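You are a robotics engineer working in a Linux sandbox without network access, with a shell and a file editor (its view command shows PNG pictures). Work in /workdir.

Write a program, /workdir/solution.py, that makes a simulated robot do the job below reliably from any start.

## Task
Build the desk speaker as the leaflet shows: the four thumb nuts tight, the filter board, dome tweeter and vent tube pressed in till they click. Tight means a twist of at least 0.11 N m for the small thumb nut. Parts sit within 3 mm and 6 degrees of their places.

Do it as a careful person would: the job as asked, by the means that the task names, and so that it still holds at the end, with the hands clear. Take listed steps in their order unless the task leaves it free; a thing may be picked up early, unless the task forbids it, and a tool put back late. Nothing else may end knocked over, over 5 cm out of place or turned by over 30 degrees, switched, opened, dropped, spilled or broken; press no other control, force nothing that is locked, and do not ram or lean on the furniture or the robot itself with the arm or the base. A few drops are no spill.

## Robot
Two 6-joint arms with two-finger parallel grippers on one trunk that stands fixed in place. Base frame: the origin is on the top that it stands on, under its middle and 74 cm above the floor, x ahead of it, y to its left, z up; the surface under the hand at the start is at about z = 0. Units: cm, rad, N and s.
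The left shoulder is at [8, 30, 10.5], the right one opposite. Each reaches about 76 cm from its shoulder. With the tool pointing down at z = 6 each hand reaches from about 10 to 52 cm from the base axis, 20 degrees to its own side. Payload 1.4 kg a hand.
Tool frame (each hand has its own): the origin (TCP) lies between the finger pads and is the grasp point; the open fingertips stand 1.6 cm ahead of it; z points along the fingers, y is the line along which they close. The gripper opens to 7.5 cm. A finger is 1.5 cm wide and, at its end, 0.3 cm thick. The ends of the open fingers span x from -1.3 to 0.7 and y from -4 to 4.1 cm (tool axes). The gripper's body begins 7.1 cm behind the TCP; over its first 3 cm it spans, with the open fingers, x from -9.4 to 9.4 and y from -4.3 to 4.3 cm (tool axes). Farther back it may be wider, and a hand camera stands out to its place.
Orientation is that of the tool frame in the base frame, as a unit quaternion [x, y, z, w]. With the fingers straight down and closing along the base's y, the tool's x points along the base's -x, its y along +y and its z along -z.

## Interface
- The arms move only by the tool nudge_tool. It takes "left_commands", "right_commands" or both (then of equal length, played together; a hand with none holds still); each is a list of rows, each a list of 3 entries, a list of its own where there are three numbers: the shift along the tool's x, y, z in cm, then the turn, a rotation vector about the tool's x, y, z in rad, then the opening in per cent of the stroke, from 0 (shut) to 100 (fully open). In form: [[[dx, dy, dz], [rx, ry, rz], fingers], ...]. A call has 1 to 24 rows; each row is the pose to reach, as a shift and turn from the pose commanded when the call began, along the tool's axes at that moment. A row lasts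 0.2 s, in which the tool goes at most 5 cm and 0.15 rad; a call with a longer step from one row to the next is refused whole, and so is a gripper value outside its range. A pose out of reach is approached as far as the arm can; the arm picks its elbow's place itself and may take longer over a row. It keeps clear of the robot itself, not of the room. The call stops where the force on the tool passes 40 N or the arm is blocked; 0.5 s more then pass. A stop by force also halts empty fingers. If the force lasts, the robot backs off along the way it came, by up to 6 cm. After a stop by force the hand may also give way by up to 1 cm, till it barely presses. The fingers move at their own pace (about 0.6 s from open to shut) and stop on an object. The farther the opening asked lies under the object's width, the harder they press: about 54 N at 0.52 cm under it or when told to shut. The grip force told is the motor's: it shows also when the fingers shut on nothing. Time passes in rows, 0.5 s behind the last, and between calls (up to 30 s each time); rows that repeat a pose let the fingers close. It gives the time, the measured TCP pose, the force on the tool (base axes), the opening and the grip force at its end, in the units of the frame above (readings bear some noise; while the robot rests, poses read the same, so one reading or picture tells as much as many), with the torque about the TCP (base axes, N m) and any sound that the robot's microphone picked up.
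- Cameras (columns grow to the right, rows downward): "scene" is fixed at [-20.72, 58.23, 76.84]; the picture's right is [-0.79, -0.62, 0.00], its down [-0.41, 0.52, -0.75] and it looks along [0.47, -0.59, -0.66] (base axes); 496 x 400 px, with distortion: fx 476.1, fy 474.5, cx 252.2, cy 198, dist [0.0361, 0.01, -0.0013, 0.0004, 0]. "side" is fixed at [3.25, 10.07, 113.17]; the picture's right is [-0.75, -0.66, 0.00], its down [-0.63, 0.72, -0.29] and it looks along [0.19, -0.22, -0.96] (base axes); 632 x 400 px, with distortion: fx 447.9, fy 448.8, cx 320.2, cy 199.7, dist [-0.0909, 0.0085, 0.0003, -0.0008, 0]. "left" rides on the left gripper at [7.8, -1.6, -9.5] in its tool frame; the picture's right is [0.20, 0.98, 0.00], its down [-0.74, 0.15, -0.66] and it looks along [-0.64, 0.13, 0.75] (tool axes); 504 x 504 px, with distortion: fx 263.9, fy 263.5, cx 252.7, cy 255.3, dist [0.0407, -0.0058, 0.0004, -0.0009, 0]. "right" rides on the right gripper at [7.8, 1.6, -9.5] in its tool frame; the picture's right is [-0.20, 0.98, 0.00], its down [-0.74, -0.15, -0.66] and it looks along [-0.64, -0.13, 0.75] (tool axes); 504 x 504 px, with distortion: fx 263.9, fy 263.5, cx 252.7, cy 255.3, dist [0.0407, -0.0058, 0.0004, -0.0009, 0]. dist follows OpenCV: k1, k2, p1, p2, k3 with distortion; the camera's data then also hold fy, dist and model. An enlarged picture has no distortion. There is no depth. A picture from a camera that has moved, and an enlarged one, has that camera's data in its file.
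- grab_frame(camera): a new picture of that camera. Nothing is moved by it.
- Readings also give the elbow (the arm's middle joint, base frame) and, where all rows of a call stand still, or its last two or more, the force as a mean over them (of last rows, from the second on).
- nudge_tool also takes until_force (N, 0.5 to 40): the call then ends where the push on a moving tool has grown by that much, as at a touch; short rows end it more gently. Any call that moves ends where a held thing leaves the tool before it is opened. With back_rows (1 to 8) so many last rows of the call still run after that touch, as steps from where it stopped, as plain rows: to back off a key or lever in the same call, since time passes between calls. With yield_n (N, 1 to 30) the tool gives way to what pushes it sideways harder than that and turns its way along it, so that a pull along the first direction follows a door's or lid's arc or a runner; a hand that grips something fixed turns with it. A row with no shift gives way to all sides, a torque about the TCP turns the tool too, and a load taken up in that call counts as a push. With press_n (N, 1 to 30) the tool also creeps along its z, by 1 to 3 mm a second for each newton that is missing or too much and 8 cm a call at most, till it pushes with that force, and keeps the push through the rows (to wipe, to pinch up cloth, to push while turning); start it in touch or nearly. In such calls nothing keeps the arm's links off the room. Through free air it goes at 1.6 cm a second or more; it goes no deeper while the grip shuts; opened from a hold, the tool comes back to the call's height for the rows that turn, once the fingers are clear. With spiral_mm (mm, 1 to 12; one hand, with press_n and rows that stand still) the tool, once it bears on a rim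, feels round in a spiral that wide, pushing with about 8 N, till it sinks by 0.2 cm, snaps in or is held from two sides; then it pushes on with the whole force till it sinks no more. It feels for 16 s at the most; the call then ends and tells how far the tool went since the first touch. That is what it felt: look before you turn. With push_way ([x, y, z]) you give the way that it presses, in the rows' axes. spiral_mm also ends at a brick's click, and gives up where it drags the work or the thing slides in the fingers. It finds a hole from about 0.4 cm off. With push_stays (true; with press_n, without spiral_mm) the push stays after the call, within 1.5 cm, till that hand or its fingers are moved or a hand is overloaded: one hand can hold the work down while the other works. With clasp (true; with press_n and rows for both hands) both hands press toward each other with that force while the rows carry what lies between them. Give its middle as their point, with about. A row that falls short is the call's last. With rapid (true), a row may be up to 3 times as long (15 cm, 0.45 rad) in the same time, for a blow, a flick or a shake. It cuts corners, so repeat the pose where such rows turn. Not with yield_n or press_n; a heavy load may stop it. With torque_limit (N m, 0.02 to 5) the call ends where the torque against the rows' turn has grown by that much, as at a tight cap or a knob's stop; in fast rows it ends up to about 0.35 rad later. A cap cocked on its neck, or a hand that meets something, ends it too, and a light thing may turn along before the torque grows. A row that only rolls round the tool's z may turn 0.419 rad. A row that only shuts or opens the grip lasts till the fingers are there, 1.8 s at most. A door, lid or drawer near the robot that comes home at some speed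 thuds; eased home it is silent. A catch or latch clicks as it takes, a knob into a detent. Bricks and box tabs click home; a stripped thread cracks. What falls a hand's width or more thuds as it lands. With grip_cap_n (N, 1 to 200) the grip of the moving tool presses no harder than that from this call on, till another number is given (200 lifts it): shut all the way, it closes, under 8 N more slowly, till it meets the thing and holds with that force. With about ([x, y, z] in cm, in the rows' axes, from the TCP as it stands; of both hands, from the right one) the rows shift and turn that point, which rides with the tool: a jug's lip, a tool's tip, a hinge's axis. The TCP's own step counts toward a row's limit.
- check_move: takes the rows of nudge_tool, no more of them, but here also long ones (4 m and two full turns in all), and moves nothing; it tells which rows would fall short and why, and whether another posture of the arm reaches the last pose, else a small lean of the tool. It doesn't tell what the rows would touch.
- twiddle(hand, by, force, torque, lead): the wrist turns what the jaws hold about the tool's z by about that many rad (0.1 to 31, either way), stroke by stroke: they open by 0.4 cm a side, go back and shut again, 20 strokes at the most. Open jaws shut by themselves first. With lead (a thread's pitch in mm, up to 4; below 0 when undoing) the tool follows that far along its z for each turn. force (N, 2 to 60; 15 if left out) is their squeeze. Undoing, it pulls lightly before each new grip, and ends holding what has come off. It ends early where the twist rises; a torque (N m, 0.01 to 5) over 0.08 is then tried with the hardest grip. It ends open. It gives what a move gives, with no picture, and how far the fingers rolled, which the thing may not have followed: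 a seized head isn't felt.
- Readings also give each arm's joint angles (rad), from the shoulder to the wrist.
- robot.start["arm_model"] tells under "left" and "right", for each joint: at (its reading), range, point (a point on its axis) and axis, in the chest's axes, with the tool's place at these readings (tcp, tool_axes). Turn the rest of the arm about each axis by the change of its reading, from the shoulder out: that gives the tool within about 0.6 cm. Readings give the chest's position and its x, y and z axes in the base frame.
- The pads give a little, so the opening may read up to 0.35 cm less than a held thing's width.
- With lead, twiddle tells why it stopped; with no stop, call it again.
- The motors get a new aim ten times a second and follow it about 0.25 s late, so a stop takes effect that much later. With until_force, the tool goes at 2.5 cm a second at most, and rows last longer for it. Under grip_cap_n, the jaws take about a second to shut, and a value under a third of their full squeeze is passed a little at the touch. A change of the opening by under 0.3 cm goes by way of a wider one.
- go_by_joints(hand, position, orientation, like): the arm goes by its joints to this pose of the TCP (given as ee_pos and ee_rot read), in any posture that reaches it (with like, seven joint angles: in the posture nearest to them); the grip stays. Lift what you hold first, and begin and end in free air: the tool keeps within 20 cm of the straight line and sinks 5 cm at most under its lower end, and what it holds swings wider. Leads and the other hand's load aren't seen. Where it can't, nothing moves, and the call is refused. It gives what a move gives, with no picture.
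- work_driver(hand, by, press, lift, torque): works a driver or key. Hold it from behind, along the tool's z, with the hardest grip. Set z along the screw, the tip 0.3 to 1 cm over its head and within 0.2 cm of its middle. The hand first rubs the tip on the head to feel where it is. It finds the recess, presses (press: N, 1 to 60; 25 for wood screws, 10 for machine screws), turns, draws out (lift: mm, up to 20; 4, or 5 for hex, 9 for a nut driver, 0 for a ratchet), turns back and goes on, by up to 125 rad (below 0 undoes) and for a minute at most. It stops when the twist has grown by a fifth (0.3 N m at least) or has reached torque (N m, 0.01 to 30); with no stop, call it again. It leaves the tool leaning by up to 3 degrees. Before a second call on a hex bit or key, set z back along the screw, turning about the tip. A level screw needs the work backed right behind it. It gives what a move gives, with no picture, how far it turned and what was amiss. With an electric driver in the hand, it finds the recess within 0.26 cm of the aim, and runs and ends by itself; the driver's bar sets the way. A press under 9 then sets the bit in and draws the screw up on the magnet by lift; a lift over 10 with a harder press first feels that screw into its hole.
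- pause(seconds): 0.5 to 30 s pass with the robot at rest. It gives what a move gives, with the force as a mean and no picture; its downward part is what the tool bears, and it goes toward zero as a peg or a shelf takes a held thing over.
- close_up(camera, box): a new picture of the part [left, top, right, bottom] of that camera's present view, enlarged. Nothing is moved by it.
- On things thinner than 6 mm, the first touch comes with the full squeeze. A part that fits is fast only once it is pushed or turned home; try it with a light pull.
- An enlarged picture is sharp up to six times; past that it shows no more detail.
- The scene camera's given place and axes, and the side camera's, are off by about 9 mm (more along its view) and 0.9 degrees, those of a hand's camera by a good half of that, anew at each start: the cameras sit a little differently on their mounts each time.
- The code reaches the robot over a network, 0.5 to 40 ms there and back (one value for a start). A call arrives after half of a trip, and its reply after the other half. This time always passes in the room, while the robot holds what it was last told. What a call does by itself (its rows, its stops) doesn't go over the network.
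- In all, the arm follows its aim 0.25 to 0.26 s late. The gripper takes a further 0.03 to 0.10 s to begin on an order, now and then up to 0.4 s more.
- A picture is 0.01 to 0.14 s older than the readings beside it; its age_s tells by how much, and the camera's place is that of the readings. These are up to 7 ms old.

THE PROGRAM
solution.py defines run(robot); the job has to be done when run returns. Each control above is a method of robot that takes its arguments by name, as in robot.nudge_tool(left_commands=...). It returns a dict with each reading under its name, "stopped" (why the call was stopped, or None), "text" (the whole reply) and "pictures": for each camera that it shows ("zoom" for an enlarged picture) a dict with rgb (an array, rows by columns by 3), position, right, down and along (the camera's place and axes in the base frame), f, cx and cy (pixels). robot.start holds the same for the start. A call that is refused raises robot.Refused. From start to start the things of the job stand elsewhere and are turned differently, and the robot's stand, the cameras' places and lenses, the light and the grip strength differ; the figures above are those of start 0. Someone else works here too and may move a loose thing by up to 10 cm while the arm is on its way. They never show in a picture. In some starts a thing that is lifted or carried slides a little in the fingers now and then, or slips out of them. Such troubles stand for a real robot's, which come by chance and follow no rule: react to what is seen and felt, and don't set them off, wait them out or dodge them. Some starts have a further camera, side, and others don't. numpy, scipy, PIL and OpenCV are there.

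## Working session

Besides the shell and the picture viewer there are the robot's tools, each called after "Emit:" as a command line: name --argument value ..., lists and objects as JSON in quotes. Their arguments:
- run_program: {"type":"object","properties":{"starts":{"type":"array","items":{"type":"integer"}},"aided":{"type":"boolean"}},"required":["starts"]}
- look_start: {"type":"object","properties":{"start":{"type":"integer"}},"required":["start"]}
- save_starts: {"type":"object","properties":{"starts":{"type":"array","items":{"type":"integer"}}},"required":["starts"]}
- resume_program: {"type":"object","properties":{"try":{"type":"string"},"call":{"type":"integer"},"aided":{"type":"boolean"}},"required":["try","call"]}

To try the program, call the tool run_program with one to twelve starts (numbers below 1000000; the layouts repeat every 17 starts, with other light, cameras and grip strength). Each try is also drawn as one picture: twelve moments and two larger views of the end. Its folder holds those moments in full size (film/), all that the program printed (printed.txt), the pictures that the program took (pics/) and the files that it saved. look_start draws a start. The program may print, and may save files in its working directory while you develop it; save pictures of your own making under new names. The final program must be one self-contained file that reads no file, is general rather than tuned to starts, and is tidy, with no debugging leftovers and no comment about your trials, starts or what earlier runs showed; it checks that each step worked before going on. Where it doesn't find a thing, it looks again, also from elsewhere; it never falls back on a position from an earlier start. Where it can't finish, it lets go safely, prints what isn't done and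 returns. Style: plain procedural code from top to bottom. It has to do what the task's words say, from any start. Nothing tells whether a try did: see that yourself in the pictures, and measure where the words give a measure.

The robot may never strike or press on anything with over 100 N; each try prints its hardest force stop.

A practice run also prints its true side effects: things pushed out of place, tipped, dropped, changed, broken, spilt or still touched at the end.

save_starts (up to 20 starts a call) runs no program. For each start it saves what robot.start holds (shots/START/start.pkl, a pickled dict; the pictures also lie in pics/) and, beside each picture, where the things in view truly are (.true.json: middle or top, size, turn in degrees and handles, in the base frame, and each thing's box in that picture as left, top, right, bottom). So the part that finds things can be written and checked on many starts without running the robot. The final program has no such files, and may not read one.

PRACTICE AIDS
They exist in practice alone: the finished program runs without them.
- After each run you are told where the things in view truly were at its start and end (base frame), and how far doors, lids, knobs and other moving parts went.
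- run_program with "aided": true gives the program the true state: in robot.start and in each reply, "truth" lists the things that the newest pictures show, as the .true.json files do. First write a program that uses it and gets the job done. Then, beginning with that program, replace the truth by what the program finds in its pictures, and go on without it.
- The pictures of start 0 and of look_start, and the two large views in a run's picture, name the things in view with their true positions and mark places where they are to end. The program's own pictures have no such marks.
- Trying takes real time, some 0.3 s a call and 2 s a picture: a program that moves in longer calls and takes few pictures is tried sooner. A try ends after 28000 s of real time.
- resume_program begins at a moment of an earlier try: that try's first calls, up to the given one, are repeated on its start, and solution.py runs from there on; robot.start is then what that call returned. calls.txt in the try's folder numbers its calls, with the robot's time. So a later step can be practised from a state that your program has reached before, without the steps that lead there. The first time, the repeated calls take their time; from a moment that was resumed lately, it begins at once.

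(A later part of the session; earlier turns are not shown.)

```bash
cd /workdir; cat src/0head* src/1arm* src/2shapes* src/3est*
```

```text
"""Builds the desk speaker: finds the parts with the hand cameras, then fits them in the leaflet's order."""
from itertools import islice, product

import cv2
import numpy as np
from scipy.ndimage import gaussian_filter1d, median_filter, minimum_filter1d
from scipy.spatial import ConvexHull
from scipy.spatial.transform import Rotation

W = {}  # All that is known of the robot and the bench during a run.


# ---------------------------------------------------------------- poses

def rx(a):
    return np.array([[1, 0, 0], [0, np.cos(a), -np.sin(a)], [0, np.sin(a), np.cos(a)]])


def ry(a):
    return np.array([[np.cos(a), 0, np.sin(a)], [0, 1, 0], [-np.sin(a), 0, np.cos(a)]])


def rz(a):
    return np.array([[np.cos(a), -np.sin(a), 0], [np.sin(a), np.cos(a), 0], [0, 0, 1]])


def pose(R, p=0):
    T = np.eye(4)
    T[:3, :3], T[:3, 3] = R, p
    return T


def at(x, y, z, yaw=0):
    return pose(rz(yaw), (x, y, z))


def inv(T):
    return pose(T[:3, :3].T, -T[:3, :3].T @ T[:3, 3])


def apply(T, points):
    return np.asarray(points) @ T[:3, :3].T + T[:3, 3]


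def twist(x):
    return pose(cv2.Rodrigues(np.array(x[3:], float))[0], x[:3])


def untwist(T):
    return np.r_[T[:3, 3], Rotation.from_matrix(T[:3, :3]).as_rotvec()]


def adjoint(T):
    R, (x, y, z) = T[:3, :3], T[:3, 3]
    A = np.zeros((6, 6))
    A[:3, :3], A[3:, 3:], A[:3, 3:] = R, R, np.array([[0, -z, y], [z, 0, -x], [-y, x, 0]]) @ R
    return A


def upright(T, z):
    return at(T[0, 3], T[1, 3], z, np.arctan2(T[1, 0] - T[0, 1], T[0, 0] + T[1, 1]))
# ---------------------------------------------------------------- the arms

HANDS = ("left", "right")
BASE = {"left": np.array([6.0, 30.0, 10.5]), "right": np.array([6.0, -30.0, 10.5])}
SIGN = {"left": np.array([-1.0, 1, 1, 1, 1, 1]), "right": np.array([1.0, 1, 1, 1, -1, -1])}
LOW = np.array([-2.583, -1.536, 0.5, -1.536, 0.035, -2.059])
HIGH = np.array([3.019, 2.059, 3.054, 1.536, 3.107, 2.059])
LINKS = np.array([(0, 0, 0), (2, 0, 0), (0, 0, 26.405), (24.5, 0, 6.0), (0, 0, -7.4), (0, 0, 0)])
AXES = np.eye(3)[[2, 1, 1, 1, 0, 2]]
ZERO = np.array([0, 0, 1, 1, 1, 0]) * np.pi / 2
DOWN = np.diag([-1.0, 1.0, -1.0])
FLANGE = pose(DOWN, (-4.4, 0, -16.63))


def chain(hand, q, errors=None):
    """Frames of the arm's foot, of its six joints and of the tool, each shifted and turned by its error."""
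    steps = [pose(turn(angle), link) for turn, angle, link in zip((rz, ry, ry, ry, rx, rz), SIGN[hand] * (q - ZERO), LINKS)]
    frames = [np.eye(4)]
    for k, step in enumerate([at(*BASE[hand]), *steps, FLANGE]):
        frames.append(frames[-1] @ step if errors is None else frames[-1] @ step @ twist(errors[k]))
    return np.array(frames[1:])


def joint_angles(hand, T):
    """Angles that bring the tool of a faultless arm to a pose; out of reach the elbow comes out straight."""
    wrist = T @ inv(FLANGE)
    x, y, z = wrist[:3, 3] - BASE[hand]
    yaw = np.arctan2(y, x)
    M = rz(-yaw) @ wrist[:3, :3]
    pitch = np.arctan2(M[0, 2], M[2, 2])
    out, up = np.hypot(x, y) - 2 + 7.4 * np.sin(pitch), z + 7.4 * np.cos(pitch)
    upper, fore = 26.405, np.hypot(24.5, 6.0)
    bend = np.arccos(np.clip((out ** 2 + up ** 2 - upper ** 2 - fore ** 2) / (2 * upper * fore), -1, 1))
    shoulder = np.arctan2(out, up) - np.arctan2(fore * np.sin(bend), upper + fore * np.cos(bend))
    elbow = bend + np.arctan2(6.0, 24.5)
    turns = [yaw, shoulder, elbow - np.pi / 2, pitch + np.pi / 2 - shoulder - elbow, -np.arcsin(np.clip(M[1, 2], -1, 1)), np.arctan2(M[1, 0], M[1, 1])]
    return SIGN[hand] * turns + ZERO


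def joint_room(q):
    return min((q - LOW).min(), (HIGH - q).min())


def camera_mount(hand):
    s = 1 if hand == "left" else -1
    axes = np.array([[0.2025 * s, -0.7385, -0.6431], [0.9792, 0.1528 * s, 0.1329 * s], [0, -0.6567, 0.7542]])
    return twist(untwist(pose(axes, (7.8, -1.62 * s, -9.48))))
# ---------------------------------------------------------------- shapes

# Colours as (lightness, red - green, blue - green) of the logarithms, with their spreads.
COLOURS = {
    "mat": ((-0.07, -0.205, -0.18), (0.3, 0.033, 0.033)),
    "oak": ((0.1, 0.21, -0.5), (0.45, 0.08, 0.12)),
    "walnut": ((-0.45, 0.28, -0.28), (0.42, 0.09, 0.09)),
    "pale": ((0.25, 0.19, -0.34), (0.38, 0.06, 0.08)),
    "ply": ((0.35, 0.13, -0.21), (0.38, 0.065, 0.085)),
    "black": ((-0.65, -0.01, -0.02), (0.4, 0.05, 0.055)),
    "hole": ((-1.1, 0.3, -0.35), (0.5, 0.2, 0.22)),
    "grey": ((0.1, -0.01, 0.01), (0.3, 0.035, 0.035)),
    "slate": ((-0.35, -0.04, -0.01), (0.42, 0.045, 0.055)),
    "green": ((-0.48, -0.5, -0.32), (0.3, 0.14, 0.09)),
    "blue": ((-0.2, -0.42, 0.48), (0.3, 0.12, 0.14)),
    "copper": ((-0.5, 0.46, -0.72), (0.42, 0.14, 0.35)),
    "yellow": ((0.0, 0.15, -0.82), (0.3, 0.06, 0.14)),
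    "brass": ((-0.3, 0.18, -1.0), (0.45, 0.1, 0.22)),
    "steel": ((0.15, 0.0, -0.03), (0.38, 0.05, 0.07)),
}
COLOUR_NAMES = list(COLOURS)
SIDES = (-1, 1)
CORNERS = [(a, b) for a in SIDES for b in SIDES]


def solid(points, colour, hole=False):
    """A convex piece; a hole is cut out of the pieces listed before it."""
    points = np.array(points, float)
    hull = ConvexHull(points)
    planes = hull.equations
    face, k = np.nonzero(hull.neighbors > np.arange(len(planes))[:, None])
    other = hull.neighbors[face, k]
    bent = np.sum(planes[face, :3] * planes[other, :3], 1) < 0.9999
    face, k, other = face[bent], k[bent], other[bent]
    return dict(points=points, ends=np.c_[hull.simplices[face, (k + 1) % 3], hull.simplices[face, (k + 2) % 3]],
                faces=np.stack([planes[face, :3], planes[other, :3]], 1), colour=COLOUR_NAMES.index(colour), hole=hole,
                planes=planes[np.unique(np.round(planes, 4) + 0.0, axis=0, return_index=True)[1]])


def box(xs, ys, zs, colour):
    return solid([(x, y, z) for x in xs for y in ys for z in zs], colour)


def circle(radius):
    sides = 32 if radius > 0.77 else 16
    angles = np.arange(sides) * 2 * np.pi / sides
    return np.c_[np.cos(angles), np.sin(angles)] * (1 + np.pi ** 2 / sides ** 2 / 3)


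def lathe(x, y, profile, colour, hole=False):
    """A round piece from its (radius, height) profile."""
    ring = circle(max(r for r, z in profile))
    return solid([(x + r * c, y + r * s, z) for r, z in profile for c, s in ring], colour, hole)


def bore(x, y, radius, zs, colour):
    return lathe(x, y, [(radius, z) for z in zs], colour, True)


def shape(*solids, turned=False):
    first = np.cumsum([0] + [len(s["points"]) for s in solids])
    points = np.vstack([s["points"] for s in solids])
    middle = (points.min(0) + points.max(0)) / 2
    return dict(points=points, ends=np.vstack([s["ends"] + n for s, n in zip(solids, first)]),
                faces=np.vstack([s["faces"] for s in solids]), planes=np.vstack([s["planes"] for s in solids]).astype(np.float32),
                starts=np.cumsum([0] + [len(s["planes"]) for s in solids])[:-1],
                colour=np.array([s["colour"] for s in solids]), hole=np.array([s["hole"] for s in solids]),
                lids=np.concatenate([s["hole"] & (np.abs(s["planes"][:, 2]) > 0.999) for s in solids]),
                turned=turned, middle=middle, radius=np.linalg.norm(points - middle, axis=1).max())


def cabinet_shape():
    pieces = [box((-11.5, 11.5), (-7, 7), (0, 1.2), "oak"), lathe(-4.6, 0, [(0.52, 1.2), (0.52, 2.4), (0.32, 3.2)], "pale")]
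    for k in SIDES:
        pieces += [box((-9.1, 9.1), (7 * k, 5.8 * k), (1.2, 7.2), "oak"), box((11.5 * k, 10.3 * k), (-4.6, 4.6), (1.2, 7.2), "oak"),
                   box((6.2 + 2.02 * k, 6.2 + 2.35 * k), (-3.15, 3.15), (1.2, 1.58), "hole"),
                   box((4.18, 8.22), (2.82 * k, 3.15 * k), (1.2, 1.58), "hole")]
    for a, b in CORNERS:
        pieces += [box((11.5 * a, 9.1 * a), (7 * b, 4.6 * b), (1.2, 7.2), "walnut"), bore(10.3 * a, 5.8 * b, 0.41, (5.3, 7.2), "hole"),
                   box((1.8 + 0.48 * a, 1.8 + 1.08 * a), (5.2 * b, 5.8 * b), (1.2, 6.95), "pale")]
    return shape(*pieces)


def brace_pieces(z):
    windows = [[(x, 2.6 * k + 1.52 * c, z + 2.6 + 1.52 * s) for x in (-0.45, 0.45) for c, s in circle(1.52)] for k in SIDES]
    return [box((-0.45, 0.45), (-5.75, 5.75), (z, z + 5.9), "ply")] + [solid(window, "ply", True) for window in windows]


def gripper_shape(hand, gap):
    half, side = gap / 2, 1 if hand == "right" else -1
    pieces = [box((0.68, -4), (side * (-half - 2.5), side * (3.3 - half)), (-6.2, -6.65), "black"),
              box((-0.6, -9.4), (-4.2, 4.2), (-7.1, -14), "black")]
    for k in SIDES:
        tip, knee, root = ([(x, k * (half + y), z) for x in (0.68, back) for y in (inner, outer)] for z, back, inner, outer in FINGER)
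        pieces += [solid(tip + knee, "black"), solid(knee + root, "black"),
                   box((0.68, -6.6), (k * (half + 0.52), k * (half + 2.5)), (-5.09, -5.9), "black")]
    return shape(*pieces)


# Sections of a finger: tool z, its back edge, and its inner and outer face beyond half the opening.
FINGER = ((1.6, -0.4, -0.045, 0.33), (-0.87, -2.69, 0.107, 0.736), (-5.09, -6.6, 0.368, 2.495))
HOLDER = [box((-2.5, -0.54), (-7.5, 7.5), (0, 1.75), "pale"), box((0.54, 8.5), (-7.5, 7.5), (0, 1.75), "pale"),
          box((-0.54, 0.54), (-7.5, 7.5), (0, 0.6), "pale")] + [bore(6, 1.8 * n, 0.42, (0.6, 1.75), "hole") for n in (-3, -1, 1, 3)]
SHAPES = {
    "mat": shape(box((-300, 300), (-300, 300), (-1, 0), "mat")),
    "cabinet": cabinet_shape(),
    "baffle": shape(box((-11.5, 11.5), (-7, 7), (0, 1.2), "oak"), bore(-4.6, 0, 4.04, (0, 1.2), "oak"),
                    bore(6.2, 2.7, 1.72, (0, 1.2), "oak"), bore(6.2, -3.4, 1.52, (0, 1.2), "oak"),
                    *[bore(10.3 * a, 5.8 * b, 0.42, (0, 1.2), "hole") for a, b in CORNERS],
                    *[lathe(-4.6 + 3.32 * a, 3.32 * b, [(0.225, 1.2), (0.225, 2.6)], "steel") for a, b in CORNERS]),
    "holder": shape(*HOLDER, *brace_pieces(0.6)),
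    "empty holder": shape(*HOLDER),
    "brace": shape(*brace_pieces(0)),
    "driver": shape(lathe(0, 0, [(3, 0), (3, 2)], "black"), lathe(0, 0, [(2.5, 2), (3.9, 3.62)], "black"),
                    lathe(0, 0, [(5.5, 3.62), (5.5, 4.02)], "black"), lathe(0, 0, [(1.1, 2.8), (3.245, 4.02)], "yellow", True),
                    lathe(0, 0, [(1.12, 2.8), (1.12, 5.6), (0.97, 6.15), (0.56, 6.57), (0.1, 6.72)], "copper"), turned=True),
    "board": shape(box((-2, 2), (-2.8, 2.8), (0, 0.6), "green"), box((-1.39, 1.39), (-2.29, -0.9), (0.6, 2.6), "blue"),
                   lathe(0, 1.1, [(1.4, 0.6), (1.4, 0.8)], "black"), lathe(0, 1.1, [(1.26, 0.8), (1.26, 2.4)], "copper"),
                   lathe(0, 1.1, [(1.4, 2.4), (1.4, 2.6)], "black")),
    "ring": shape(lathe(0, 0, [(2.6, 0), (2.7, 0.1), (2.7, 2.1), (2.6, 2.2)], "grey"), bore(0, 0, 0.6, (0, 2.2), "slate"), turned=True),
    "tweeter": shape(lathe(0, 0, [(1.7, 0), (1.7, 1.8)], "black"), lathe(0, 0, [(2.6, 1.8), (2.6, 2.6), (2.5, 2.7)], "black"),
                     lathe(0, 0, [(1.2, 2.1), (2, 2.7)], "black", True), lathe(0, 0, [(1.08, 2.1), (0.78, 2.35), (0.3, 2.5)], "slate"), turned=True),
    "tube": shape(lathe(0, 0, [(1.5, 0), (1.5, 3.6)], "slate"), lathe(0, 0, [(2, 3.6), (2, 4.4), (1.9, 4.5)], "slate"),
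                  lathe(0, 0, [(1.26, 3.98), (1.59, 4.5)], "slate", True), bore(0, 0, 1.26, (0, 4.03), "slate"), turned=True),
    "nut": shape(lathe(0, 0, [(0.555, 0), (0.555, 0.52)], "brass"),
                 lathe(0, 0, [(0.82, 0.52), (0.886, 0.585), (0.886, 1.335), (0.82, 1.4)], "brass"), bore(0, 0, 0.3, (0, 1.4), "brass"), turned=True),
    "dowel": shape(lathe(0, 0, [(0.285, 0), (0.39, 0.105), (0.39, 2.895), (0.285, 3)], "walnut"), turned=True),
}
# The leaflet's stand, from the middle of its front edge; it leans back.
LEAFLET = shape(solid([(x, y, z) for x, z in ((-0.5, 0), (11.5, 27), (14, 27), (20, 0)) for y in (-22, 22)], "steel"))
# The mast between the arms, and what rides on the frame of each joint.
MAST = shape(lathe(0, 0, [(4.5, 0), (4.5, 10)], "slate"), lathe(0, 0, [(2.5, 10), (2.5, 40)], "slate"))
LIMBS = (shape(box((-4, 4), (-10, 10), (-10.5, -9.5), "black"), lathe(0, 0, [(4.5, -9.5), (4.5, 4)], "black")),
         shape(box((-4, 4), (-4, 4), (-4, 30), "steel")), shape(box((-4, 28), (-3.5, 3.5), (-1, 9.5), "steel")),
         shape(box((-4, 4), (-4, 4), (-11, 3.5), "black")), shape(box((-4, 4), (-4, 4), (-5, 3), "black")))
# The room round an arm's foot that its own hand, and that the other hand, has to stay out of.
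KEEP_OUT = [shape(lathe(0, 0, [(radius, 2), (radius, top)], "black")) for radius, top in ((5.8, 11), (6.5, 25))]
# ---------------------------------------------------------------- one Kalman filter for the arms' faults and the things' poses

ARM_STATES = 72
SLACK, OFFSET, SAG, PLAY, MOUNT = (np.arange(42 + 6 * k, 48 + 6 * k) for k in range(5))
SLACK_SPREAD = np.array([0.04] * 3 + [0.0018] * 3)
ARM_SPREAD = np.r_[[0.2] * 3, [0.012] * 3, np.tile([0.1] * 3 + [0.006] * 3, 6), SLACK_SPREAD,
                   [0.045] * 6, [0.01] * 6, [0.003] * 6, 0.3, 0.3, 0.6, [0.007] * 3]
FIT_NOISE = np.diag(np.square([0.012] * 3 + [0.0012] * 3))
LINK_MASSES = np.array([0, 0.6, 1.0, 0.6, 0.5, 0.9])


def true_chain(hand, q):
    """Where the arm's frames really are at these joint readings, and how their errors depend on the arm's states."""
    frames = chain(hand, q)
    centres = (frames[1:-1, :3, 3] + frames[2:, :3, 3]) / 2
    E = np.eye(48, ARM_STATES)
    for k, frame in enumerate(frames[1:-1]):
        lever, axis = LINK_MASSES[k:] @ (centres[k:] - frame[:3, 3]), frame[:3, :3] @ AXES[k]
        torque = (axis[1] * lever[0] - axis[0] * lever[1]) / 40
        E[6 * k + 9:6 * k + 12, [OFFSET[k], SAG[k], PLAY[k]]] = np.outer(AXES[k], (SIGN[hand][k], torque, W[hand]["play"][k]))
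    return chain(hand, q, (E @ W["x"][W[hand]["states"]]).reshape(8, 6)), E


def true_tool(hand, q):
    """Where the tool really is at these joint readings, and how that depends on the state."""
    frames, E = true_chain(hand, q)
    back, J = inv(frames[-1]), np.zeros((6, len(W["x"])))
    J[:, W[hand]["states"]] = np.hstack([adjoint(back @ frame) for frame in frames]) @ E
    return frames[-1], J


def readings_for(hand, T):
    """The joint readings at which the tool really is at this pose."""
    aim = T
    for _ in range(4):
        q = joint_angles(hand, aim) - W["x"][W[hand]["states"][OFFSET]]
        aim = aim @ inv(true_chain(hand, q)[0][-1]) @ T
    return q


def placed(thing):
    """Pose of a hand, camera or thing in the base frame, and how that depends on the state."""
    if thing is None:
        return np.eye(4), np.zeros((6, len(W["x"])))
    if "q" in thing:
        return true_tool(thing["hand"], thing["q"])
    (T, J), slot = placed(thing["on"]), thing["slot"]
    offset = thing["T"] @ twist(W["x"][slot])
    J = adjoint(inv(offset)) @ J
    J[:, slot] += np.eye(6)
    return T @ offset, J


def where(thing):
    return placed(thing)[0]


def relative(viewer, thing):
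    """Pose of a thing as seen from another, how that depends on the state, and its covariance."""
    (V, by_viewer), (T, by_thing) = placed(viewer), placed(thing)
    J = by_thing - adjoint(inv(T) @ V) @ by_viewer
    return inv(V) @ T, J, J @ W["P"] @ J.T + FIT_NOISE


def put(thing, on, T, spread):
    """Forgets a thing's pose and starts from this one, given in the frame of what it is on."""
    if "slot" not in thing:
        thing["slot"] = np.arange(6) + len(W["x"])
        W["x"], W["P"] = np.pad(W["x"], (0, 6)), np.pad(W["P"], (0, 6))
    slot = thing["slot"]
    W["x"][slot], W["P"][slot], W["P"][:, slot] = 0, 0, 0
    thing.update(on=on, T=T)
    loosen(thing, spread)


def loosen(thing, spread):
    W["P"][np.ix_(thing["slot"], thing["slot"])] += np.diag(np.square(spread)) if np.ndim(spread) == 1 else spread


def fuse(camera, thing, T, information):
    """Iterated update with a fitted pose and the information of its edges."""
    x, P = W["x"], W["P"]
    for _ in range(3):
        expected, J, S = relative(camera, thing)
        W["x"] = x + P @ J.T @ np.linalg.solve(S, untwist(inv(expected) @ T) + J @ (W["x"] - x))
    P = P - P @ J.T @ np.linalg.solve(np.eye(6) + information @ S, information) @ J @ P
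    W["P"] = (P + P.T) / 2


def read_arms(reply):
    for hand in HANDS:
        arm = W[hand]
        q = np.delete(np.array(reply[hand + "_joint angles"], float), 2)
        frames = chain(hand, q)
        J = np.array([np.cross(s * frame[:3, :3] @ axis, frames[-1, :3, 3] - frame[:3, 3]) for frame, axis, s in zip(frames[1:], AXES, SIGN[hand])])
        q = q + J @ np.linalg.solve(J.T @ J + 100 * np.eye(3), reply[hand + "_ee_pos"] - frames[-1, :3, 3])
        moved, slack = q - arm.get("q", q), arm["states"][SLACK]
        kept = np.exp(-np.linalg.norm(moved) / 0.4)
        W["x"][slack] *= kept
        W["P"][slack] *= kept
        W["P"][:, slack] *= kept
        W["P"][slack, slack] += (1 - kept ** 2) * SLACK_SPREAD ** 2
        gap = reply[hand + "_finger_gap"]
        arm.update(q=q, play=np.clip(arm["play"] + moved * SIGN[hand] / 0.004, -1, 1), gap=gap)
        if abs(gap - arm.get("drawn", -1)) > 0.01:
            arm.update(shape=gripper_shape(hand, gap), drawn=gap)


def begin(robot):
    W.clear()
    W.update(robot=robot, x=np.zeros(2 * ARM_STATES), P=np.diag(np.tile(ARM_SPREAD, 2) ** 2), rng=np.random.default_rng(0),
             working=None, clicked=False, disturbed=False, views=[], unseen=np.ones(len(CELLS)), cameras={})
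    for k, hand in enumerate(HANDS):
        W[hand] = dict(hand=hand, kind="gripper", states=np.arange(ARM_STATES) + k * ARM_STATES, play=np.zeros(6), opening=7.5, load=None)
        W["cameras"][hand] = dict(name=hand, on=W[hand], T=camera_mount(hand), slot=W[hand]["states"][MOUNT])
    for name, picture in robot.start["pictures"].items():
        if name not in HANDS:
            W["cameras"][name] = dict(name=name)
            axes = np.array([picture["right"], picture["down"], picture["along"]]).T
            put(W["cameras"][name], None, twist(untwist(pose(axes, picture["position"]))), [0.6, 0.6, 1.2, 0.012, 0.012, 0.012])
        W["cameras"][name].update(balance=np.array([4.8, 0, 0]), trust=1e-4, focal=picture["f"], centre=(picture["cx"], picture["cy"]),
                                  size=np.array(picture["rgb"].shape[1::-1]))
    W["things"] = [unfound(kind) for kind in PARTS]
    call("pause", seconds=0.5)
    for hand in HANDS:
        W[hand]["aimed"] = chain(hand, W[hand]["q"])[-1]
```

```bash
cd /workdir; cat src/5see* src/7survey*
```

```text
# ---------------------------------------------------------------- looking at things and finding them

PARTS = ["cabinet", "baffle", "holder", "driver", "brace", "ring", "tweeter", "tube", "board"] + ["nut"] * 4 + ["dowel"] * 4
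LANDMARKS = ("cabinet", "baffle", "holder", "driver")
# The colour that gives a thing away: its name, the size of the patch and how high that lies.
MARKS = {"cabinet": ("oak", 12, 4), "baffle": ("oak", 11, 2), "holder": ("pale", 8, 1.8), "driver": ("yellow", 5, 4), "brace": ("ply", 4, 1),
         "ring": ("grey", 4, 2), "tweeter": ("black", 4, 2.3), "tube": ("slate", 3, 3), "board": ("blue", 1.8, 2), "nut": ("brass", 1.5, 1),
         "dowel": ("walnut", 0.8, 1.5)}
# How often a thing looks the same in one turn about its z; 0 for round things.
SYMMETRY = {"cabinet": 1, "baffle": 1, "holder": 1, "driver": 4, "brace": 2, "board": 1, "ring": 0, "tweeter": 0, "tube": 0, "nut": 0, "dowel": 0}
GRID_X, GRID_Y = np.arange(-25.0, 100), np.arange(-85.0, 100)
CELLS = np.stack(np.meshgrid(GRID_X, GRID_Y, [0.0], indexing="ij"), -1).reshape(-1, 3)


def unfound(kind):
    return dict(kind=kind, shape=SHAPES[kind], state="missing", failed=[])


def known(*states):
    return [thing for thing in W["things"] if thing["state"] in (states or ("loose", "held", "fitted"))]


def loose(kind):
    return [thing for thing in known("loose") if thing["kind"] == kind]


def one(kind):
    return next(thing for thing in W["things"] if thing["kind"] == kind)


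def work():
    """The piece of the speaker that shows best from above."""
    return one("baffle") if one("baffle")["state"] == "fitted" else one("cabinet")


def limbs(hand):
    return list(zip(LIMBS, true_chain(hand, W[hand]["q"])[0][[0, 2, 3, 4, 5]]))


def scene_of(view, skip=None):
    back = inv(where(view["camera"]))
    bodies = [(SHAPES["mat"], np.eye(4)), (MAST, np.eye(4))] + limbs("left") + limbs("right")
    bodies += [(thing["shape"], where(thing)) for thing in [W["left"], W["right"]] + known() if thing is not skip]
    return [(body, back @ T) for body, T in bodies]


def develop(name, picture):
    """Takes out a picture's distortion and colour cast; the green mat is the reference."""
    camera, rgb = W["cameras"][name], picture["rgb"]
    focal, centre = np.array([picture["f"], picture.get("fy", picture["f"])]), np.array([picture["cx"], picture["cy"]])
    if picture.get("dist") is not None:
        K = np.array([[focal[0], 0, centre[0]], [0, focal[1], centre[1]], [0, 0, 1]])
        maps = cv2.initUndistortRectifyMap(K, np.array(picture["dist"], float), None, K, rgb.shape[1::-1], cv2.CV_32FC1)
        rgb = cv2.remap(rgb, *maps, cv2.INTER_LINEAR, borderMode=cv2.BORDER_REPLICATE)
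    smooth = cv2.GaussianBlur(rgb.astype(np.float32), (0, 0), 0.7)
    image = tones(smooth)
    green = image[(np.abs(image[..., 1] + 0.205) < 0.11) & (np.abs(image[..., 2] + 0.18) < 0.1)]
    weight = len(green) / image[..., 0].size * min(1, 264 / focal[0]) ** 2
    if len(green) > 200:
        camera["balance"] += (np.median(green, 0) - COLOURS["mat"][0] - camera["balance"]) * weight / (weight + camera["trust"])
        camera["trust"] = min(1.0, camera["trust"] + weight)
    return dict(camera=camera, smooth=smooth, image=(image - camera["balance"]).astype(np.float32), balance=camera["balance"].copy(),
                pic=DEV["pics"],  #DEV
                focal=focal, centre=centre, size=np.array(rgb.shape[1::-1]), maps={})


def snap(name, points=None):
    """A new picture from a camera, enlarged round these points of the base frame if there are any."""
    if points is None:
        return develop(name, call("grab_frame", camera=name)["pictures"][name])
    camera = W["cameras"][name]
    uv, size = project(camera, apply(inv(where(camera)), points)), camera["size"]
    half = np.clip(np.ptp(uv, axis=0).max() / 2 + 12, 45, size.min() / 2 - 1)
    middle = np.clip((uv.min(0) + uv.max(0)) / 2, half, size - half - 1)
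    return develop(name, call("close_up", camera=name, box=np.r_[middle - half, middle + half].tolist())["pictures"]["zoom"])


def around(thing, margin):
    """Corners of a box round a thing."""
    points = apply(where(thing), thing["shape"]["points"])
    return np.stack(np.meshgrid(*np.c_[points.min(0) - margin, points.max(0) + margin]), -1).reshape(-1, 3)


def bolt_turn(view, T, others):
    """How far the driver is turned from a pose, by the light that comes through its four bolt holes; None if they don't show."""
    angles = np.radians(np.arange(45, 405, 0.25))
    points = apply(T, np.c_[4.7 * np.cos(angles), 4.7 * np.sin(angles), np.full(len(angles), 3.82)])
    uv = project(view, points)
    depth, _, which = cast([(SHAPES["driver"], T)] + others, rays_of(view, uv))
    clear = minimum_filter1d((which == 0) & (depth > points[:, 2] - 0.6) & in_view(view, uv, 3), 21, mode="wrap")
    ring = lookup(view["image"], uv[None])[0]
    light = (ring - median_filter(ring, (101, 1), mode="wrap")) * (1, 2, 2)
    light = np.where(light[:, 0] > -0.03, np.minimum(np.linalg.norm(light, axis=1), 0.35), 0) * clear
    folded = gaussian_filter1d(light.reshape(4, -1).sum(0), 5, mode="wrap")
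    peak = folded.argmax()
    folded = np.roll(folded, 180 - peak) - np.median(folded)
    note("bolts", peak / 4, folded[180], np.delete(folded, np.s_[150:211]).max(), view["focal"][0] / points[0, 2])  #DEV
    if view["focal"][0] < 7 * points[0, 2] or folded[180] < max(0.15, 1.5 * np.delete(folded, np.s_[150:211]).max()):
        return None
    offset = np.average(np.arange(-20, 21), weights=np.maximum(folded[160:201] - 0.3 * folded[180], 0))
    return np.radians(((peak + offset) / 4 + 45) % 90 - 45)


def best_fit(view, thing, others, T, cov, enough, gate):
    """Share of the edges found, pose, information and share of right colours of the best fit near a pose."""
    body, best = thing["shape"], (0, T, None, 0)
    blur = blur_of(view, body, T, cov)
    for attempt in range(3 if blur > 4 else 2):
        start = search(view, body, T, 2 * cov, others) if blur > 4 or attempt else T
        fitted, information, share = refine(view, body, start, T, cov, others)
        change, colours = untwist(inv(T) @ fitted), agreement(view, body, fitted, others)[2]
        if change @ np.linalg.solve(cov, change) < gate and colours > 0.5 and share > best[0]:
            best = share, fitted, information, colours
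        if best[0] > enough + 0.15 * (blur > 8):
            break
    note_fit(view, thing, T, best, blur, cov, others)  #DEV
    return best


def accept(view, thing, fit, others):
    _, T, information, _ = fit
    turn = bolt_turn(view, T, others) if thing["kind"] == "driver" else None
    if turn is not None:
        note("bolt turn", np.degrees(turn))  #DEV
        loosen(thing, [0, 0, 0, 0, 0, abs(turn) if abs(turn) > 0.025 else 0])
        T, information = T @ at(0, 0, 0, turn), information + np.diag([0, 0, 0, 0, 0, 0.006 ** -2])
    fuse(view["camera"], thing, T, information)


def resting(T, sideways, yaw, height=0.02, lean=0.002):
    """Covariance, in a thing's own axes, of a thing that rests on the bench."""
    A = adjoint(pose(T[:3, :3].T))
    return A @ np.diag(np.square([sideways, sideways, height, lean, lean, yaw])) @ A.T


def sight(view, thing, least=0.4, shifts=(0,)):
    """Fits a thing where it is expected, or shifted by about so many cm.

    True if it is there, False if it plainly isn't, None if the picture can't tell."""
    others, (T, _, cov) = scene_of(view, thing), relative(view["camera"], thing)
    part, pixels, match, behind = agreement(view, thing["shape"], T, others)
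    if pixels < 40 or part < 0.25 and pixels < 5000:
        return None
    for shift in shifts if part > 0.5 or pixels > 12000 else shifts[:1]:
        slack, far = resting(where(thing), shift, min(0.3, 0.15 * shift), 0, 0), shift > 0.5
        fit = best_fit(view, thing, others, T, cov + slack, least + 0.1 + 0.1 * far, 20 if far else 45)
        if fit[0] > least + 0.12 * far and fit[3] > 0.75 * far:
            if shift:
                loosen(one("cabinet") if thing["state"] == "fitted" else thing, slack)
            if far and np.linalg.norm(fit[1][:3, 3] - T[:3, 3]) > 1.2:
                note("MOVED", thing["kind"], untwist(inv(T) @ fit[1]))  #DEV
                W["disturbed"] = True
            accept(view, thing, fit, others)
            return True
    return False if match < 0.35 and behind > 0.45 and part > 0.6 and pixels > 80 else None


def ways_to_rest(kind):
    return [at(0, 0, {"baffle": 0.8, "brace": 0.6}.get(kind, 0))]


def unexplained(view):
    """Mask of the pixels in which nothing known stands before the bench."""
    columns, rows = (np.arange(1.5, n, 4) for n in view["size"])
    which = cast(scene_of(view), rays_of(view, np.stack(np.meshgrid(columns, rows), -1).reshape(-1, 2)))[2]
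    return cv2.resize((which == 0).reshape(len(rows), -1).astype(np.float32), tuple(view["size"].tolist()))


def spots_of(view, kind, free):
    """Places on the bench where the picture shows a patch of the thing's colour."""
    colour, size, height = MARKS[kind]
    step, camera = size / 4, where(view["camera"])
    grid = np.stack(np.meshgrid(np.arange(-18, 92, step), np.arange(-75, 90, step), [height], indexing="ij"), -1)[:, :, 0]
    seen = apply(inv(camera), grid)
    uv = project(view, seen)
    sharp = (seen[..., 2] > 4) & (view["focal"][0] * size > (4 if size < 2 else 14) * seen[..., 2]) & (camera[2, 3] > 0.25 * seen[..., 2])
    patch = np.minimum(1, 3 * lookup(colour_map(view, colour) * (colour_map(view, "mat") < 0.15) * free, uv)) * sharp
    mat = cv2.blur(lookup(colour_map(view, "mat"), uv), (13, 13))
    score, spots = (cv2.blur(patch, (4, 4)) - 0.8 * cv2.blur(patch, (13, 13))) * (mat > 0.08), []
    while len(spots) < 6 and score.max() > 0.22:
        i, j = np.unravel_index(score.argmax(), score.shape)
        spots.append(grid[i, j])
        score[np.linalg.norm(grid - grid[i, j], axis=2) < max(1.1 * size, 2.5)] = 0
    return spots


def discover(view, thing, spot):
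    """Tries whether a missing thing lies at a spot, in each way and turn."""
    kind, body, others = thing["kind"], thing["shape"], scene_of(view)
    back, size, trials = inv(where(view["camera"])), MARKS[kind][1], []
    propped = (0.6, 0.05) if kind == "baffle" else ()
    steps = np.linspace(-1, 1, 15) * max(0.6 * size, 1.6)
    shifts = np.stack(np.meshgrid(steps, steps, [0.0]), -1).reshape(-1, 3)
    reach = max(2, min(0.6, body["radius"] / 6) * view["focal"][0] / apply(back, spot)[2])
    for rest in ways_to_rest(kind):
        folds = 1 if abs(rest[2, 2]) < 0.99 else 0 if body["turned"] else SYMMETRY[kind]
        for yaw in np.arange(0, 2 * np.pi / folds - 0.01, np.pi / 10) if folds else [0]:
            T = at(spot[0], spot[1], 0, yaw) @ rest
            scores = colour_scores(view, body, back @ T, others, np.c_[shifts @ T[:3, :3], 0 * shifts], reach)
            trials.append((scores.max(), at(*shifts[scores.argmax()]) @ T))
    best = (0, None, None)
    for score, T in sorted(trials, key=lambda trial: -trial[0])[:3]:
        put(thing, None, T, resting(T, max(0.1 * size, 0.35), 0.15, *propped))
        expected, _, cov = relative(view["camera"], thing)
        start = search(view, body, expected, resting(T, max(0.1 * size, 0.35), 0.15, *propped) + 0.05 * cov, others)
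        fitted, information, share = refine(view, body, start, expected, cov, others)
        part, pixels, match, _ = agreement(view, body, fitted, others)
        note("try", view["camera"]["name"], kind, T[:2, 3], f"score {score:.2f} share {share:.2f} part {part:.2f} px {pixels:.0f} match {match:.2f}")  #DEV
        change = untwist(inv(expected) @ fitted)
        if part > 0.55 and pixels > 50 and match > 0.75 and share > best[0] and change @ np.linalg.solve(cov, change) < 30:
            best = share, fitted, information
    if best[0] < (0.58 if kind == "dowel" else 0.5):
        return False
    T = inv(back) @ best[1]
    rest = max(ways_to_rest(kind), key=lambda way: way[2, :3] @ T[2, :3])
    T = upright(T @ inv(rest), 0) @ rest
    for other in known():
        if other["kind"] == kind and np.linalg.norm(where(other)[:3, 3] - T[:3, 3]) < 1 + 3 * doubt(view["camera"], other):
            return False
    put(thing, None, T, resting(T, 6, 0.5, *propped))
    fuse(view["camera"], thing, *refine(view, body, best[1], *relative(view["camera"], thing)[::2], others)[:2])
    thing["state"] = "loose"
    note_found(thing)  #DEV
    if kind == "holder" and one("brace")["state"] == "missing":
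        thing["shape"], one("brace")["state"] = SHAPES["empty holder"], "loose"
        put(one("brace"), thing, at(0, 0, 0.6), [0.06, 0.4, 0.05, 0.003, 0.02, 0.01])
    return True


def lose(thing):
    note("lost", thing["kind"], where(thing)[:3, 3])  #DEV
    W["unseen"] = np.maximum(W["unseen"], np.where(np.linalg.norm(CELLS - where(thing)[:3, 3], axis=1) < 14, 6, 0.3))
    thing["state"] = "missing"


def doubt(viewer, thing):
    """By how many cm a thing may be off, as seen from a camera or hand."""
    return np.sqrt(np.trace(relative(viewer, thing)[2][:3, :3]))


def observe(view, kinds=PARTS):
    """Checks the loose things in a picture, looks for the missing ones and notes what it shows of the bench."""
    for thing in [work() if thing["kind"] == "cabinet" else thing for thing in known("loose") if thing["kind"] in kinds]:
        unsure, big = doubt(view["camera"], thing), thing["kind"] in LANDMARKS
        if unsure < 0.7 * thing["shape"]["radius"] and sight(view, thing, 0.45, (0, 4) if big else (0,)) is False and unsure < 1:
            W["disturbed"] |= big
            if thing is not work() or not known("fitted"):
                lose(thing)
    free, back = unexplained(view), inv(where(view["camera"]))
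    for kind in dict.fromkeys(thing["kind"] for thing in known("missing") if thing["kind"] in kinds):
        if kind == "brace" and one("holder")["state"] == "missing":
            continue
        for spot in spots_of(view, kind, free):
            thing = next((thing for thing in known("missing") if thing["kind"] == kind), None)
            if thing and lookup(free, project(view, apply(back, spot))[None, None]) > 0.3 and discover(view, thing, spot):
                free = unexplained(view)
    note_bench(view, free)
    if kinds is PARTS:
        seen = apply(back, CELLS)
        scale = view["focal"][0] / np.linalg.norm(seen, axis=1) * (seen[:, 2] > 1) * in_view(view, project(view, seen), 0)
        mat, _, bench = masks_at(view, seen).T
        W["unseen"] *= 1 - np.interp(scale, (2, 6), (0, 1)) * np.where(bench, np.where(mat, 0.9, 0.45), 0.04)


def note_bench(view, free):
    """Marks where a picture shows the mat and where something white, as the wall and the leaflet are, and maps the bench anew."""
    image, camera = view["image"], dict(view["camera"])
    white = ((image[..., 0] > 0.15) & (np.abs(image[..., 1]) < 0.09) & (np.abs(image[..., 2]) < 0.13)).astype(np.float32)
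    mat = (cv2.blur((colour_map(view, "mat") > 0.08).astype(np.float32), (5, 5)) > 0.85).astype(np.float32)
    view["masks"] = np.dstack([mat, cv2.blur(white, (15, 15)) > 0.4, free > 0.9]).astype(np.uint8)
    if camera["name"] in HANDS:
        camera["on"] = dict(hand=camera["name"], q=camera["on"]["q"])
    if view["focal"][0] < 1.1 * camera["focal"]:
        earlier = [k for k, kept in enumerate(W["views"]) if kept["camera"]["name"] == camera["name"]]
        if len(earlier) > (13 if camera["name"] in HANDS else 2):
            del W["views"][earlier[-1]]
        W["views"].append(dict(camera=camera, masks=view["masks"], focal=view["focal"], centre=view["centre"]))
        map_bench()


def masks_at(view, seen):
    return lookup(view["masks"], project(view, seen)[None])[0] * (seen[:, 2:] > 1)


def find_leaflet(white, bare):
    """Pose of the leaflet's stand, whose footprint juts out from the wall; None if the map shows none."""
    offsets, best = np.stack(np.meshgrid(*[np.arange(-30, 31)] * 2, [0], indexing="ij"), -1)[:, :, 0], (1.1, None)
    for yaw in np.radians(np.arange(-105, 106, 3)):
        depth, across, _ = np.moveaxis(offsets @ rz(yaw), -1, 0)
        zones = [(np.abs(depth - middle) <= deep) & (np.abs(across - side) <= wide)
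                 for middle, deep, side, wide in ((4.5, 4, 0, 21.5), (-1.5, 2, 0, 21.5), (5.5, 5, 24, 2.5), (5.5, 5, -24, 2.5))]
        inside, before, left, right = (cv2.filter2D(np.float32(white) - bare, -1, zone / zone.sum(), borderType=cv2.BORDER_CONSTANT) for zone in zones)
        score = (inside - before / 2 - (left + right) / 4) * (inside > 0.7) * (before < -0.3) * (np.maximum(left, right) < 0.4) * (left + right < -0.5)
        if score.max() > best[0]:
            best = score.max(), at(*CELLS[score.argmax()], yaw)
    note("leaflet", best[0], best[1] is not None and (best[1][:2, 3], np.degrees(untwist(best[1])[5])))  #DEV
    return best[1]


def wall_or_bench(white, bare):
    """The cells of the bench and those behind its longest white edge; white beyond the other edges is the floor."""
    if bare.sum() < 500:
        return np.ones(len(CELLS), bool)
    beyond = CELLS[:, :2] @ np.array([rz(yaw)[:2, 0] for yaw in np.radians(np.arange(0, 360, 4))]).T
    beyond -= np.percentile(beyond[bare], 99.5, axis=0)
    length = np.sum(beyond[white & (beyond.max(1) < 12)] > 0, 0)
    return (beyond.max(1) < 0) | np.any(beyond[:, length >= 0.75 * length.max()] > -2, 1)


def map_bench():
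    """Works out which cells are bare mat, and how high the white obstacles can be."""
    votes, height = np.zeros((len(CELLS), 3)), np.full(len(CELLS), 45.0)
    for view in W["views"]:
        back = inv(where(view["camera"]))
        masks = masks_at(view, apply(back, CELLS))
        votes += masks * masks[:, 2:]
        for z in (2, 4, 7, 10, 14, 18, 24, 30):
            height = np.where(masks_at(view, apply(back, CELLS + (0, 0, z)))[:, 0], np.minimum(height, z), height)
    grid = (len(GRID_X), len(GRID_Y))
    W["bare"] = votes[:, 0] > 0.3 * votes[:, 2]
    white = ((votes[:, 1] > 0.45 * votes[:, 2]) & ~W["bare"]).astype(np.uint8).reshape(grid)
    white = cv2.morphologyEx(cv2.morphologyEx(white, cv2.MORPH_OPEN, np.ones((3, 3))), cv2.MORPH_CLOSE, np.ones((15, 15)))
    white = white * wall_or_bench(white.ravel() > 0, W["bare"]).reshape(grid)
    leaflet = find_leaflet(white, W["bare"].reshape(grid))
    W["fixtures"] = [(MAST, np.eye(4))] + ([] if leaflet is None else [(LEAFLET, leaflet)])
    if leaflet is not None:
        white[np.all(np.abs(apply(inv(leaflet), CELLS) - (8, 0, 0)) < (11, 26, 1), 1).reshape(grid)] = 0
    tall = cv2.morphologyEx((white * (~W["bare"] * height).reshape(grid)).astype(np.float32), cv2.MORPH_OPEN, np.ones((5, 5)))
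    W["tall"] = cv2.dilate(tall, np.ones((11, 11)))
    outside, inside = (cv2.distanceTransform(mask.astype(np.uint8), cv2.DIST_L2, 5) for mask in (tall < 5, tall >= 5))
    W["to tall"] = outside - inside
    W["sighted"] = votes[:, 2] > 0
    bare, other = (mask.reshape(grid).astype(np.uint8) for mask in (W["bare"], W["sighted"] & ~W["bare"]))
    empty = cv2.morphologyEx(bare, cv2.MORPH_CLOSE, np.ones((9, 9))) > cv2.morphologyEx(other, cv2.MORPH_OPEN, np.ones((2, 2)))
    W["space"] = cv2.distanceTransform(empty.astype(np.uint8), cv2.DIST_L2, 5).ravel()
# ---------------------------------------------------------------- getting to know the arms and the bench

# Reach, height, tilt and roll of the tool when its camera scans the bench.
LOOKOUTS = [(30, 22, 0.4, 0), (24, 15, 0.05, 0), (36, 24, 0.5, 0), (46, 21, 0.55, 0), (17, 14, 0, 0)]
LOOKOUTS += [(reach, height, tilt, k * roll) for k in SIDES for reach, height, tilt, roll in
             ((30, 15, 0.08, 1.9), (40, 18, 0.25, 1.3), (32, 20, 0.3, 0.9), (46, 14, 0.3, 1.6), (50, 18, 0.5, 1.5), (58, 14, 0.7, 1.5))]


def unhidden(eye, points, bodies):
    """Which points can be seen from a place."""
    return cast([(body, at(*-eye) @ T) for body, T in bodies], points - eye)[0] > 0.98


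def lookouts(hand, worth, points, done, screens):
    """Clear postures for looking, best first by the worth of the points that come into view."""
    lens, found = dict(focal=264.0, centre=252.0), []
    for turn in np.arange(-1.8, 1.81, 0.3):
        for lookout in LOOKOUTS:
            q = posture(hand, turn, *lookout)
            if joint_room(q) > 0.03 and all(np.abs(q - other).max() > 0.35 for other in done):
                camera = true_chain(hand, q)[0][-1] @ camera_mount(hand)
                seen = apply(inv(camera), points)
                u, v = project(lens, seen).T
                shown = (seen[:, 2] > 5) & (u > 20) & (u < 484) & (v > 20) & (v < np.interp(np.abs(u - 270), (60, 110, 190), (330, 250, 310)))
                shown[shown] = unhidden(camera[:3, 3], points[shown], screens)
                gain = worth[shown] @ np.interp(264 / np.linalg.norm(seen[shown], axis=1), (2.5, 6), (0, 1))
                found.append((gain / (1 + 0.08 * np.abs(q - W[hand]["q"]).sum()), q))
    body, bodies = riding_points(hand), obstacles(hand, arms=False)
    for gain, q in sorted(found, key=lambda entry: -entry[0]):
        under = apply(chain(hand, q)[-1], body[:, :3])
        if on_grid(W["sighted"] | (np.abs(CELLS[:, 1]) < 36) & (CELLS[:, 0] < 45), under).mean() > 0.6 and clearance(hand, [q], body, bodies)[0] > 1.8:
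            yield gain, q


def scan(hand, offers, done):
    """Goes to the first of these lookouts that can be reached and takes in what is seen from there."""
    use(hand)
    for gain, q in offers:
        done.append(q)
        if travel(hand, q, (1.0,)):
            note("scan", hand, gain)  #DEV
            observe(snap(hand))
            return


def find_fingers(hand):
    """Learns how the camera sits on its mount from the fingers in its picture."""
    for opening in (7.4, 2.5):
        set_fingers(hand, opening)
        tips = [(x, y * (opening / 2 + 1.5), z) for x, z in ((0.7, 3), (0.7, -4), (-4, -3)) for y in SIDES]
        sight(snap(hand, apply(where(W[hand]), tips)), W[hand], 0.3)


def overlook():
    """Checks the big things with the fixed cameras."""
    for name in W["cameras"]:
        if name not in HANDS:
            observe(snap(name), LANDMARKS)


def calibrate():
    """Finds the big things, and learns each arm's faults by looking at them from several postures."""
    overlook()
    for hand in HANDS:
        view = snap(hand)
        note_bench(view, unexplained(view))
    for hand in HANDS:
        travel(hand, posture(hand, 0, 28, 14, 0.05))
        land(hand, where(W[hand]))
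        find_fingers(hand)
        park(hand)
    for hand in HANDS:
        done = []
        for _ in range(3):
            marks = [thing for thing in known("loose") if thing["kind"] in LANDMARKS]
            points = np.vstack([around(thing, 0) for thing in marks] or [CELLS[::50]])
            scan(hand, list(islice(lookouts(hand, np.ones(len(points)), points, done, []), 12)), done)
    use(None)
    overlook()


def likely_places():
    """Points spread over the bench by how likely it is that a missing thing lies there, and the worth of each."""
    reach = np.min([np.linalg.norm(CELLS - BASE[hand], axis=1) for hand in HANDS], 0)
    company = np.min([np.linalg.norm(CELLS - where(thing)[:3, 3], axis=1) for thing in known()] + [reach + 10], 0)
    near_mat = cv2.dilate(W["bare"].reshape(len(GRID_X), -1).astype(np.uint8), np.ones((7, 7))).ravel() > 0
    vacant = distances(CELLS + (0, 0, 0.5), obstacles("left", arms=False), 1.0) > 0.3
    total = np.cumsum(W["unseen"] * (reach < 85) * vacant * np.where(near_mat, 1, 0.25 * ~W["sighted"]) * (0.3 + np.exp(-company / 15)))
    return np.full(300, total[-1] / 300), CELLS[np.searchsorted(total, np.arange(0.5, 300) * total[-1] / 300)] + (0, 0, 0.5)


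def best_tile(name, worth, points, done):
    """The place in a fixed camera's view that is most worth enlarging, and that worth."""
    camera = W["cameras"][name]
    seen = apply(inv(where(camera)), points)
    shown = in_view(camera, project(camera, seen), 0) & (cast(scene_of(dict(camera=camera)), seen)[0] > 0.98)
    for middle in done:
        shown &= np.abs(points - middle).max(1) > 14
    gains = (np.abs(points[:, None] - points).max(2) < 14) @ (worth * shown)
    return gains.max(), points[gains.argmax()]


def survey(wanted, looks=24):
    """Looks where the bench has been seen least, with whichever camera shows that best, until wanted() holds."""
    done = {name: [] for name in W["cameras"]}
    for _ in range(looks):
        if wanted():
            break
        worth, points = likely_places()
        offers = {name: list(islice(lookouts(name, worth, points, done[name], obstacles(name, arms=False)), 5)) if name in HANDS
                  else [best_tile(name, worth, points, done[name])] for name in done}
        ease = {name: 3 if name not in HANDS else 1.3 if name == W["working"] else 1 for name in done}
        name = max(done, key=lambda name: ease[name] * offers[name][0][0] if offers[name] else 0)
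        if name in HANDS:
            scan(name, offers[name], done[name])
        else:
            note("tile", name, *offers[name][0])  #DEV
            done[name].append(offers[name][0][1])
            observe(snap(name, done[name][-1] + [(13 * a, 13 * b, 0) for a, b in CORNERS]))
    return wanted()
```

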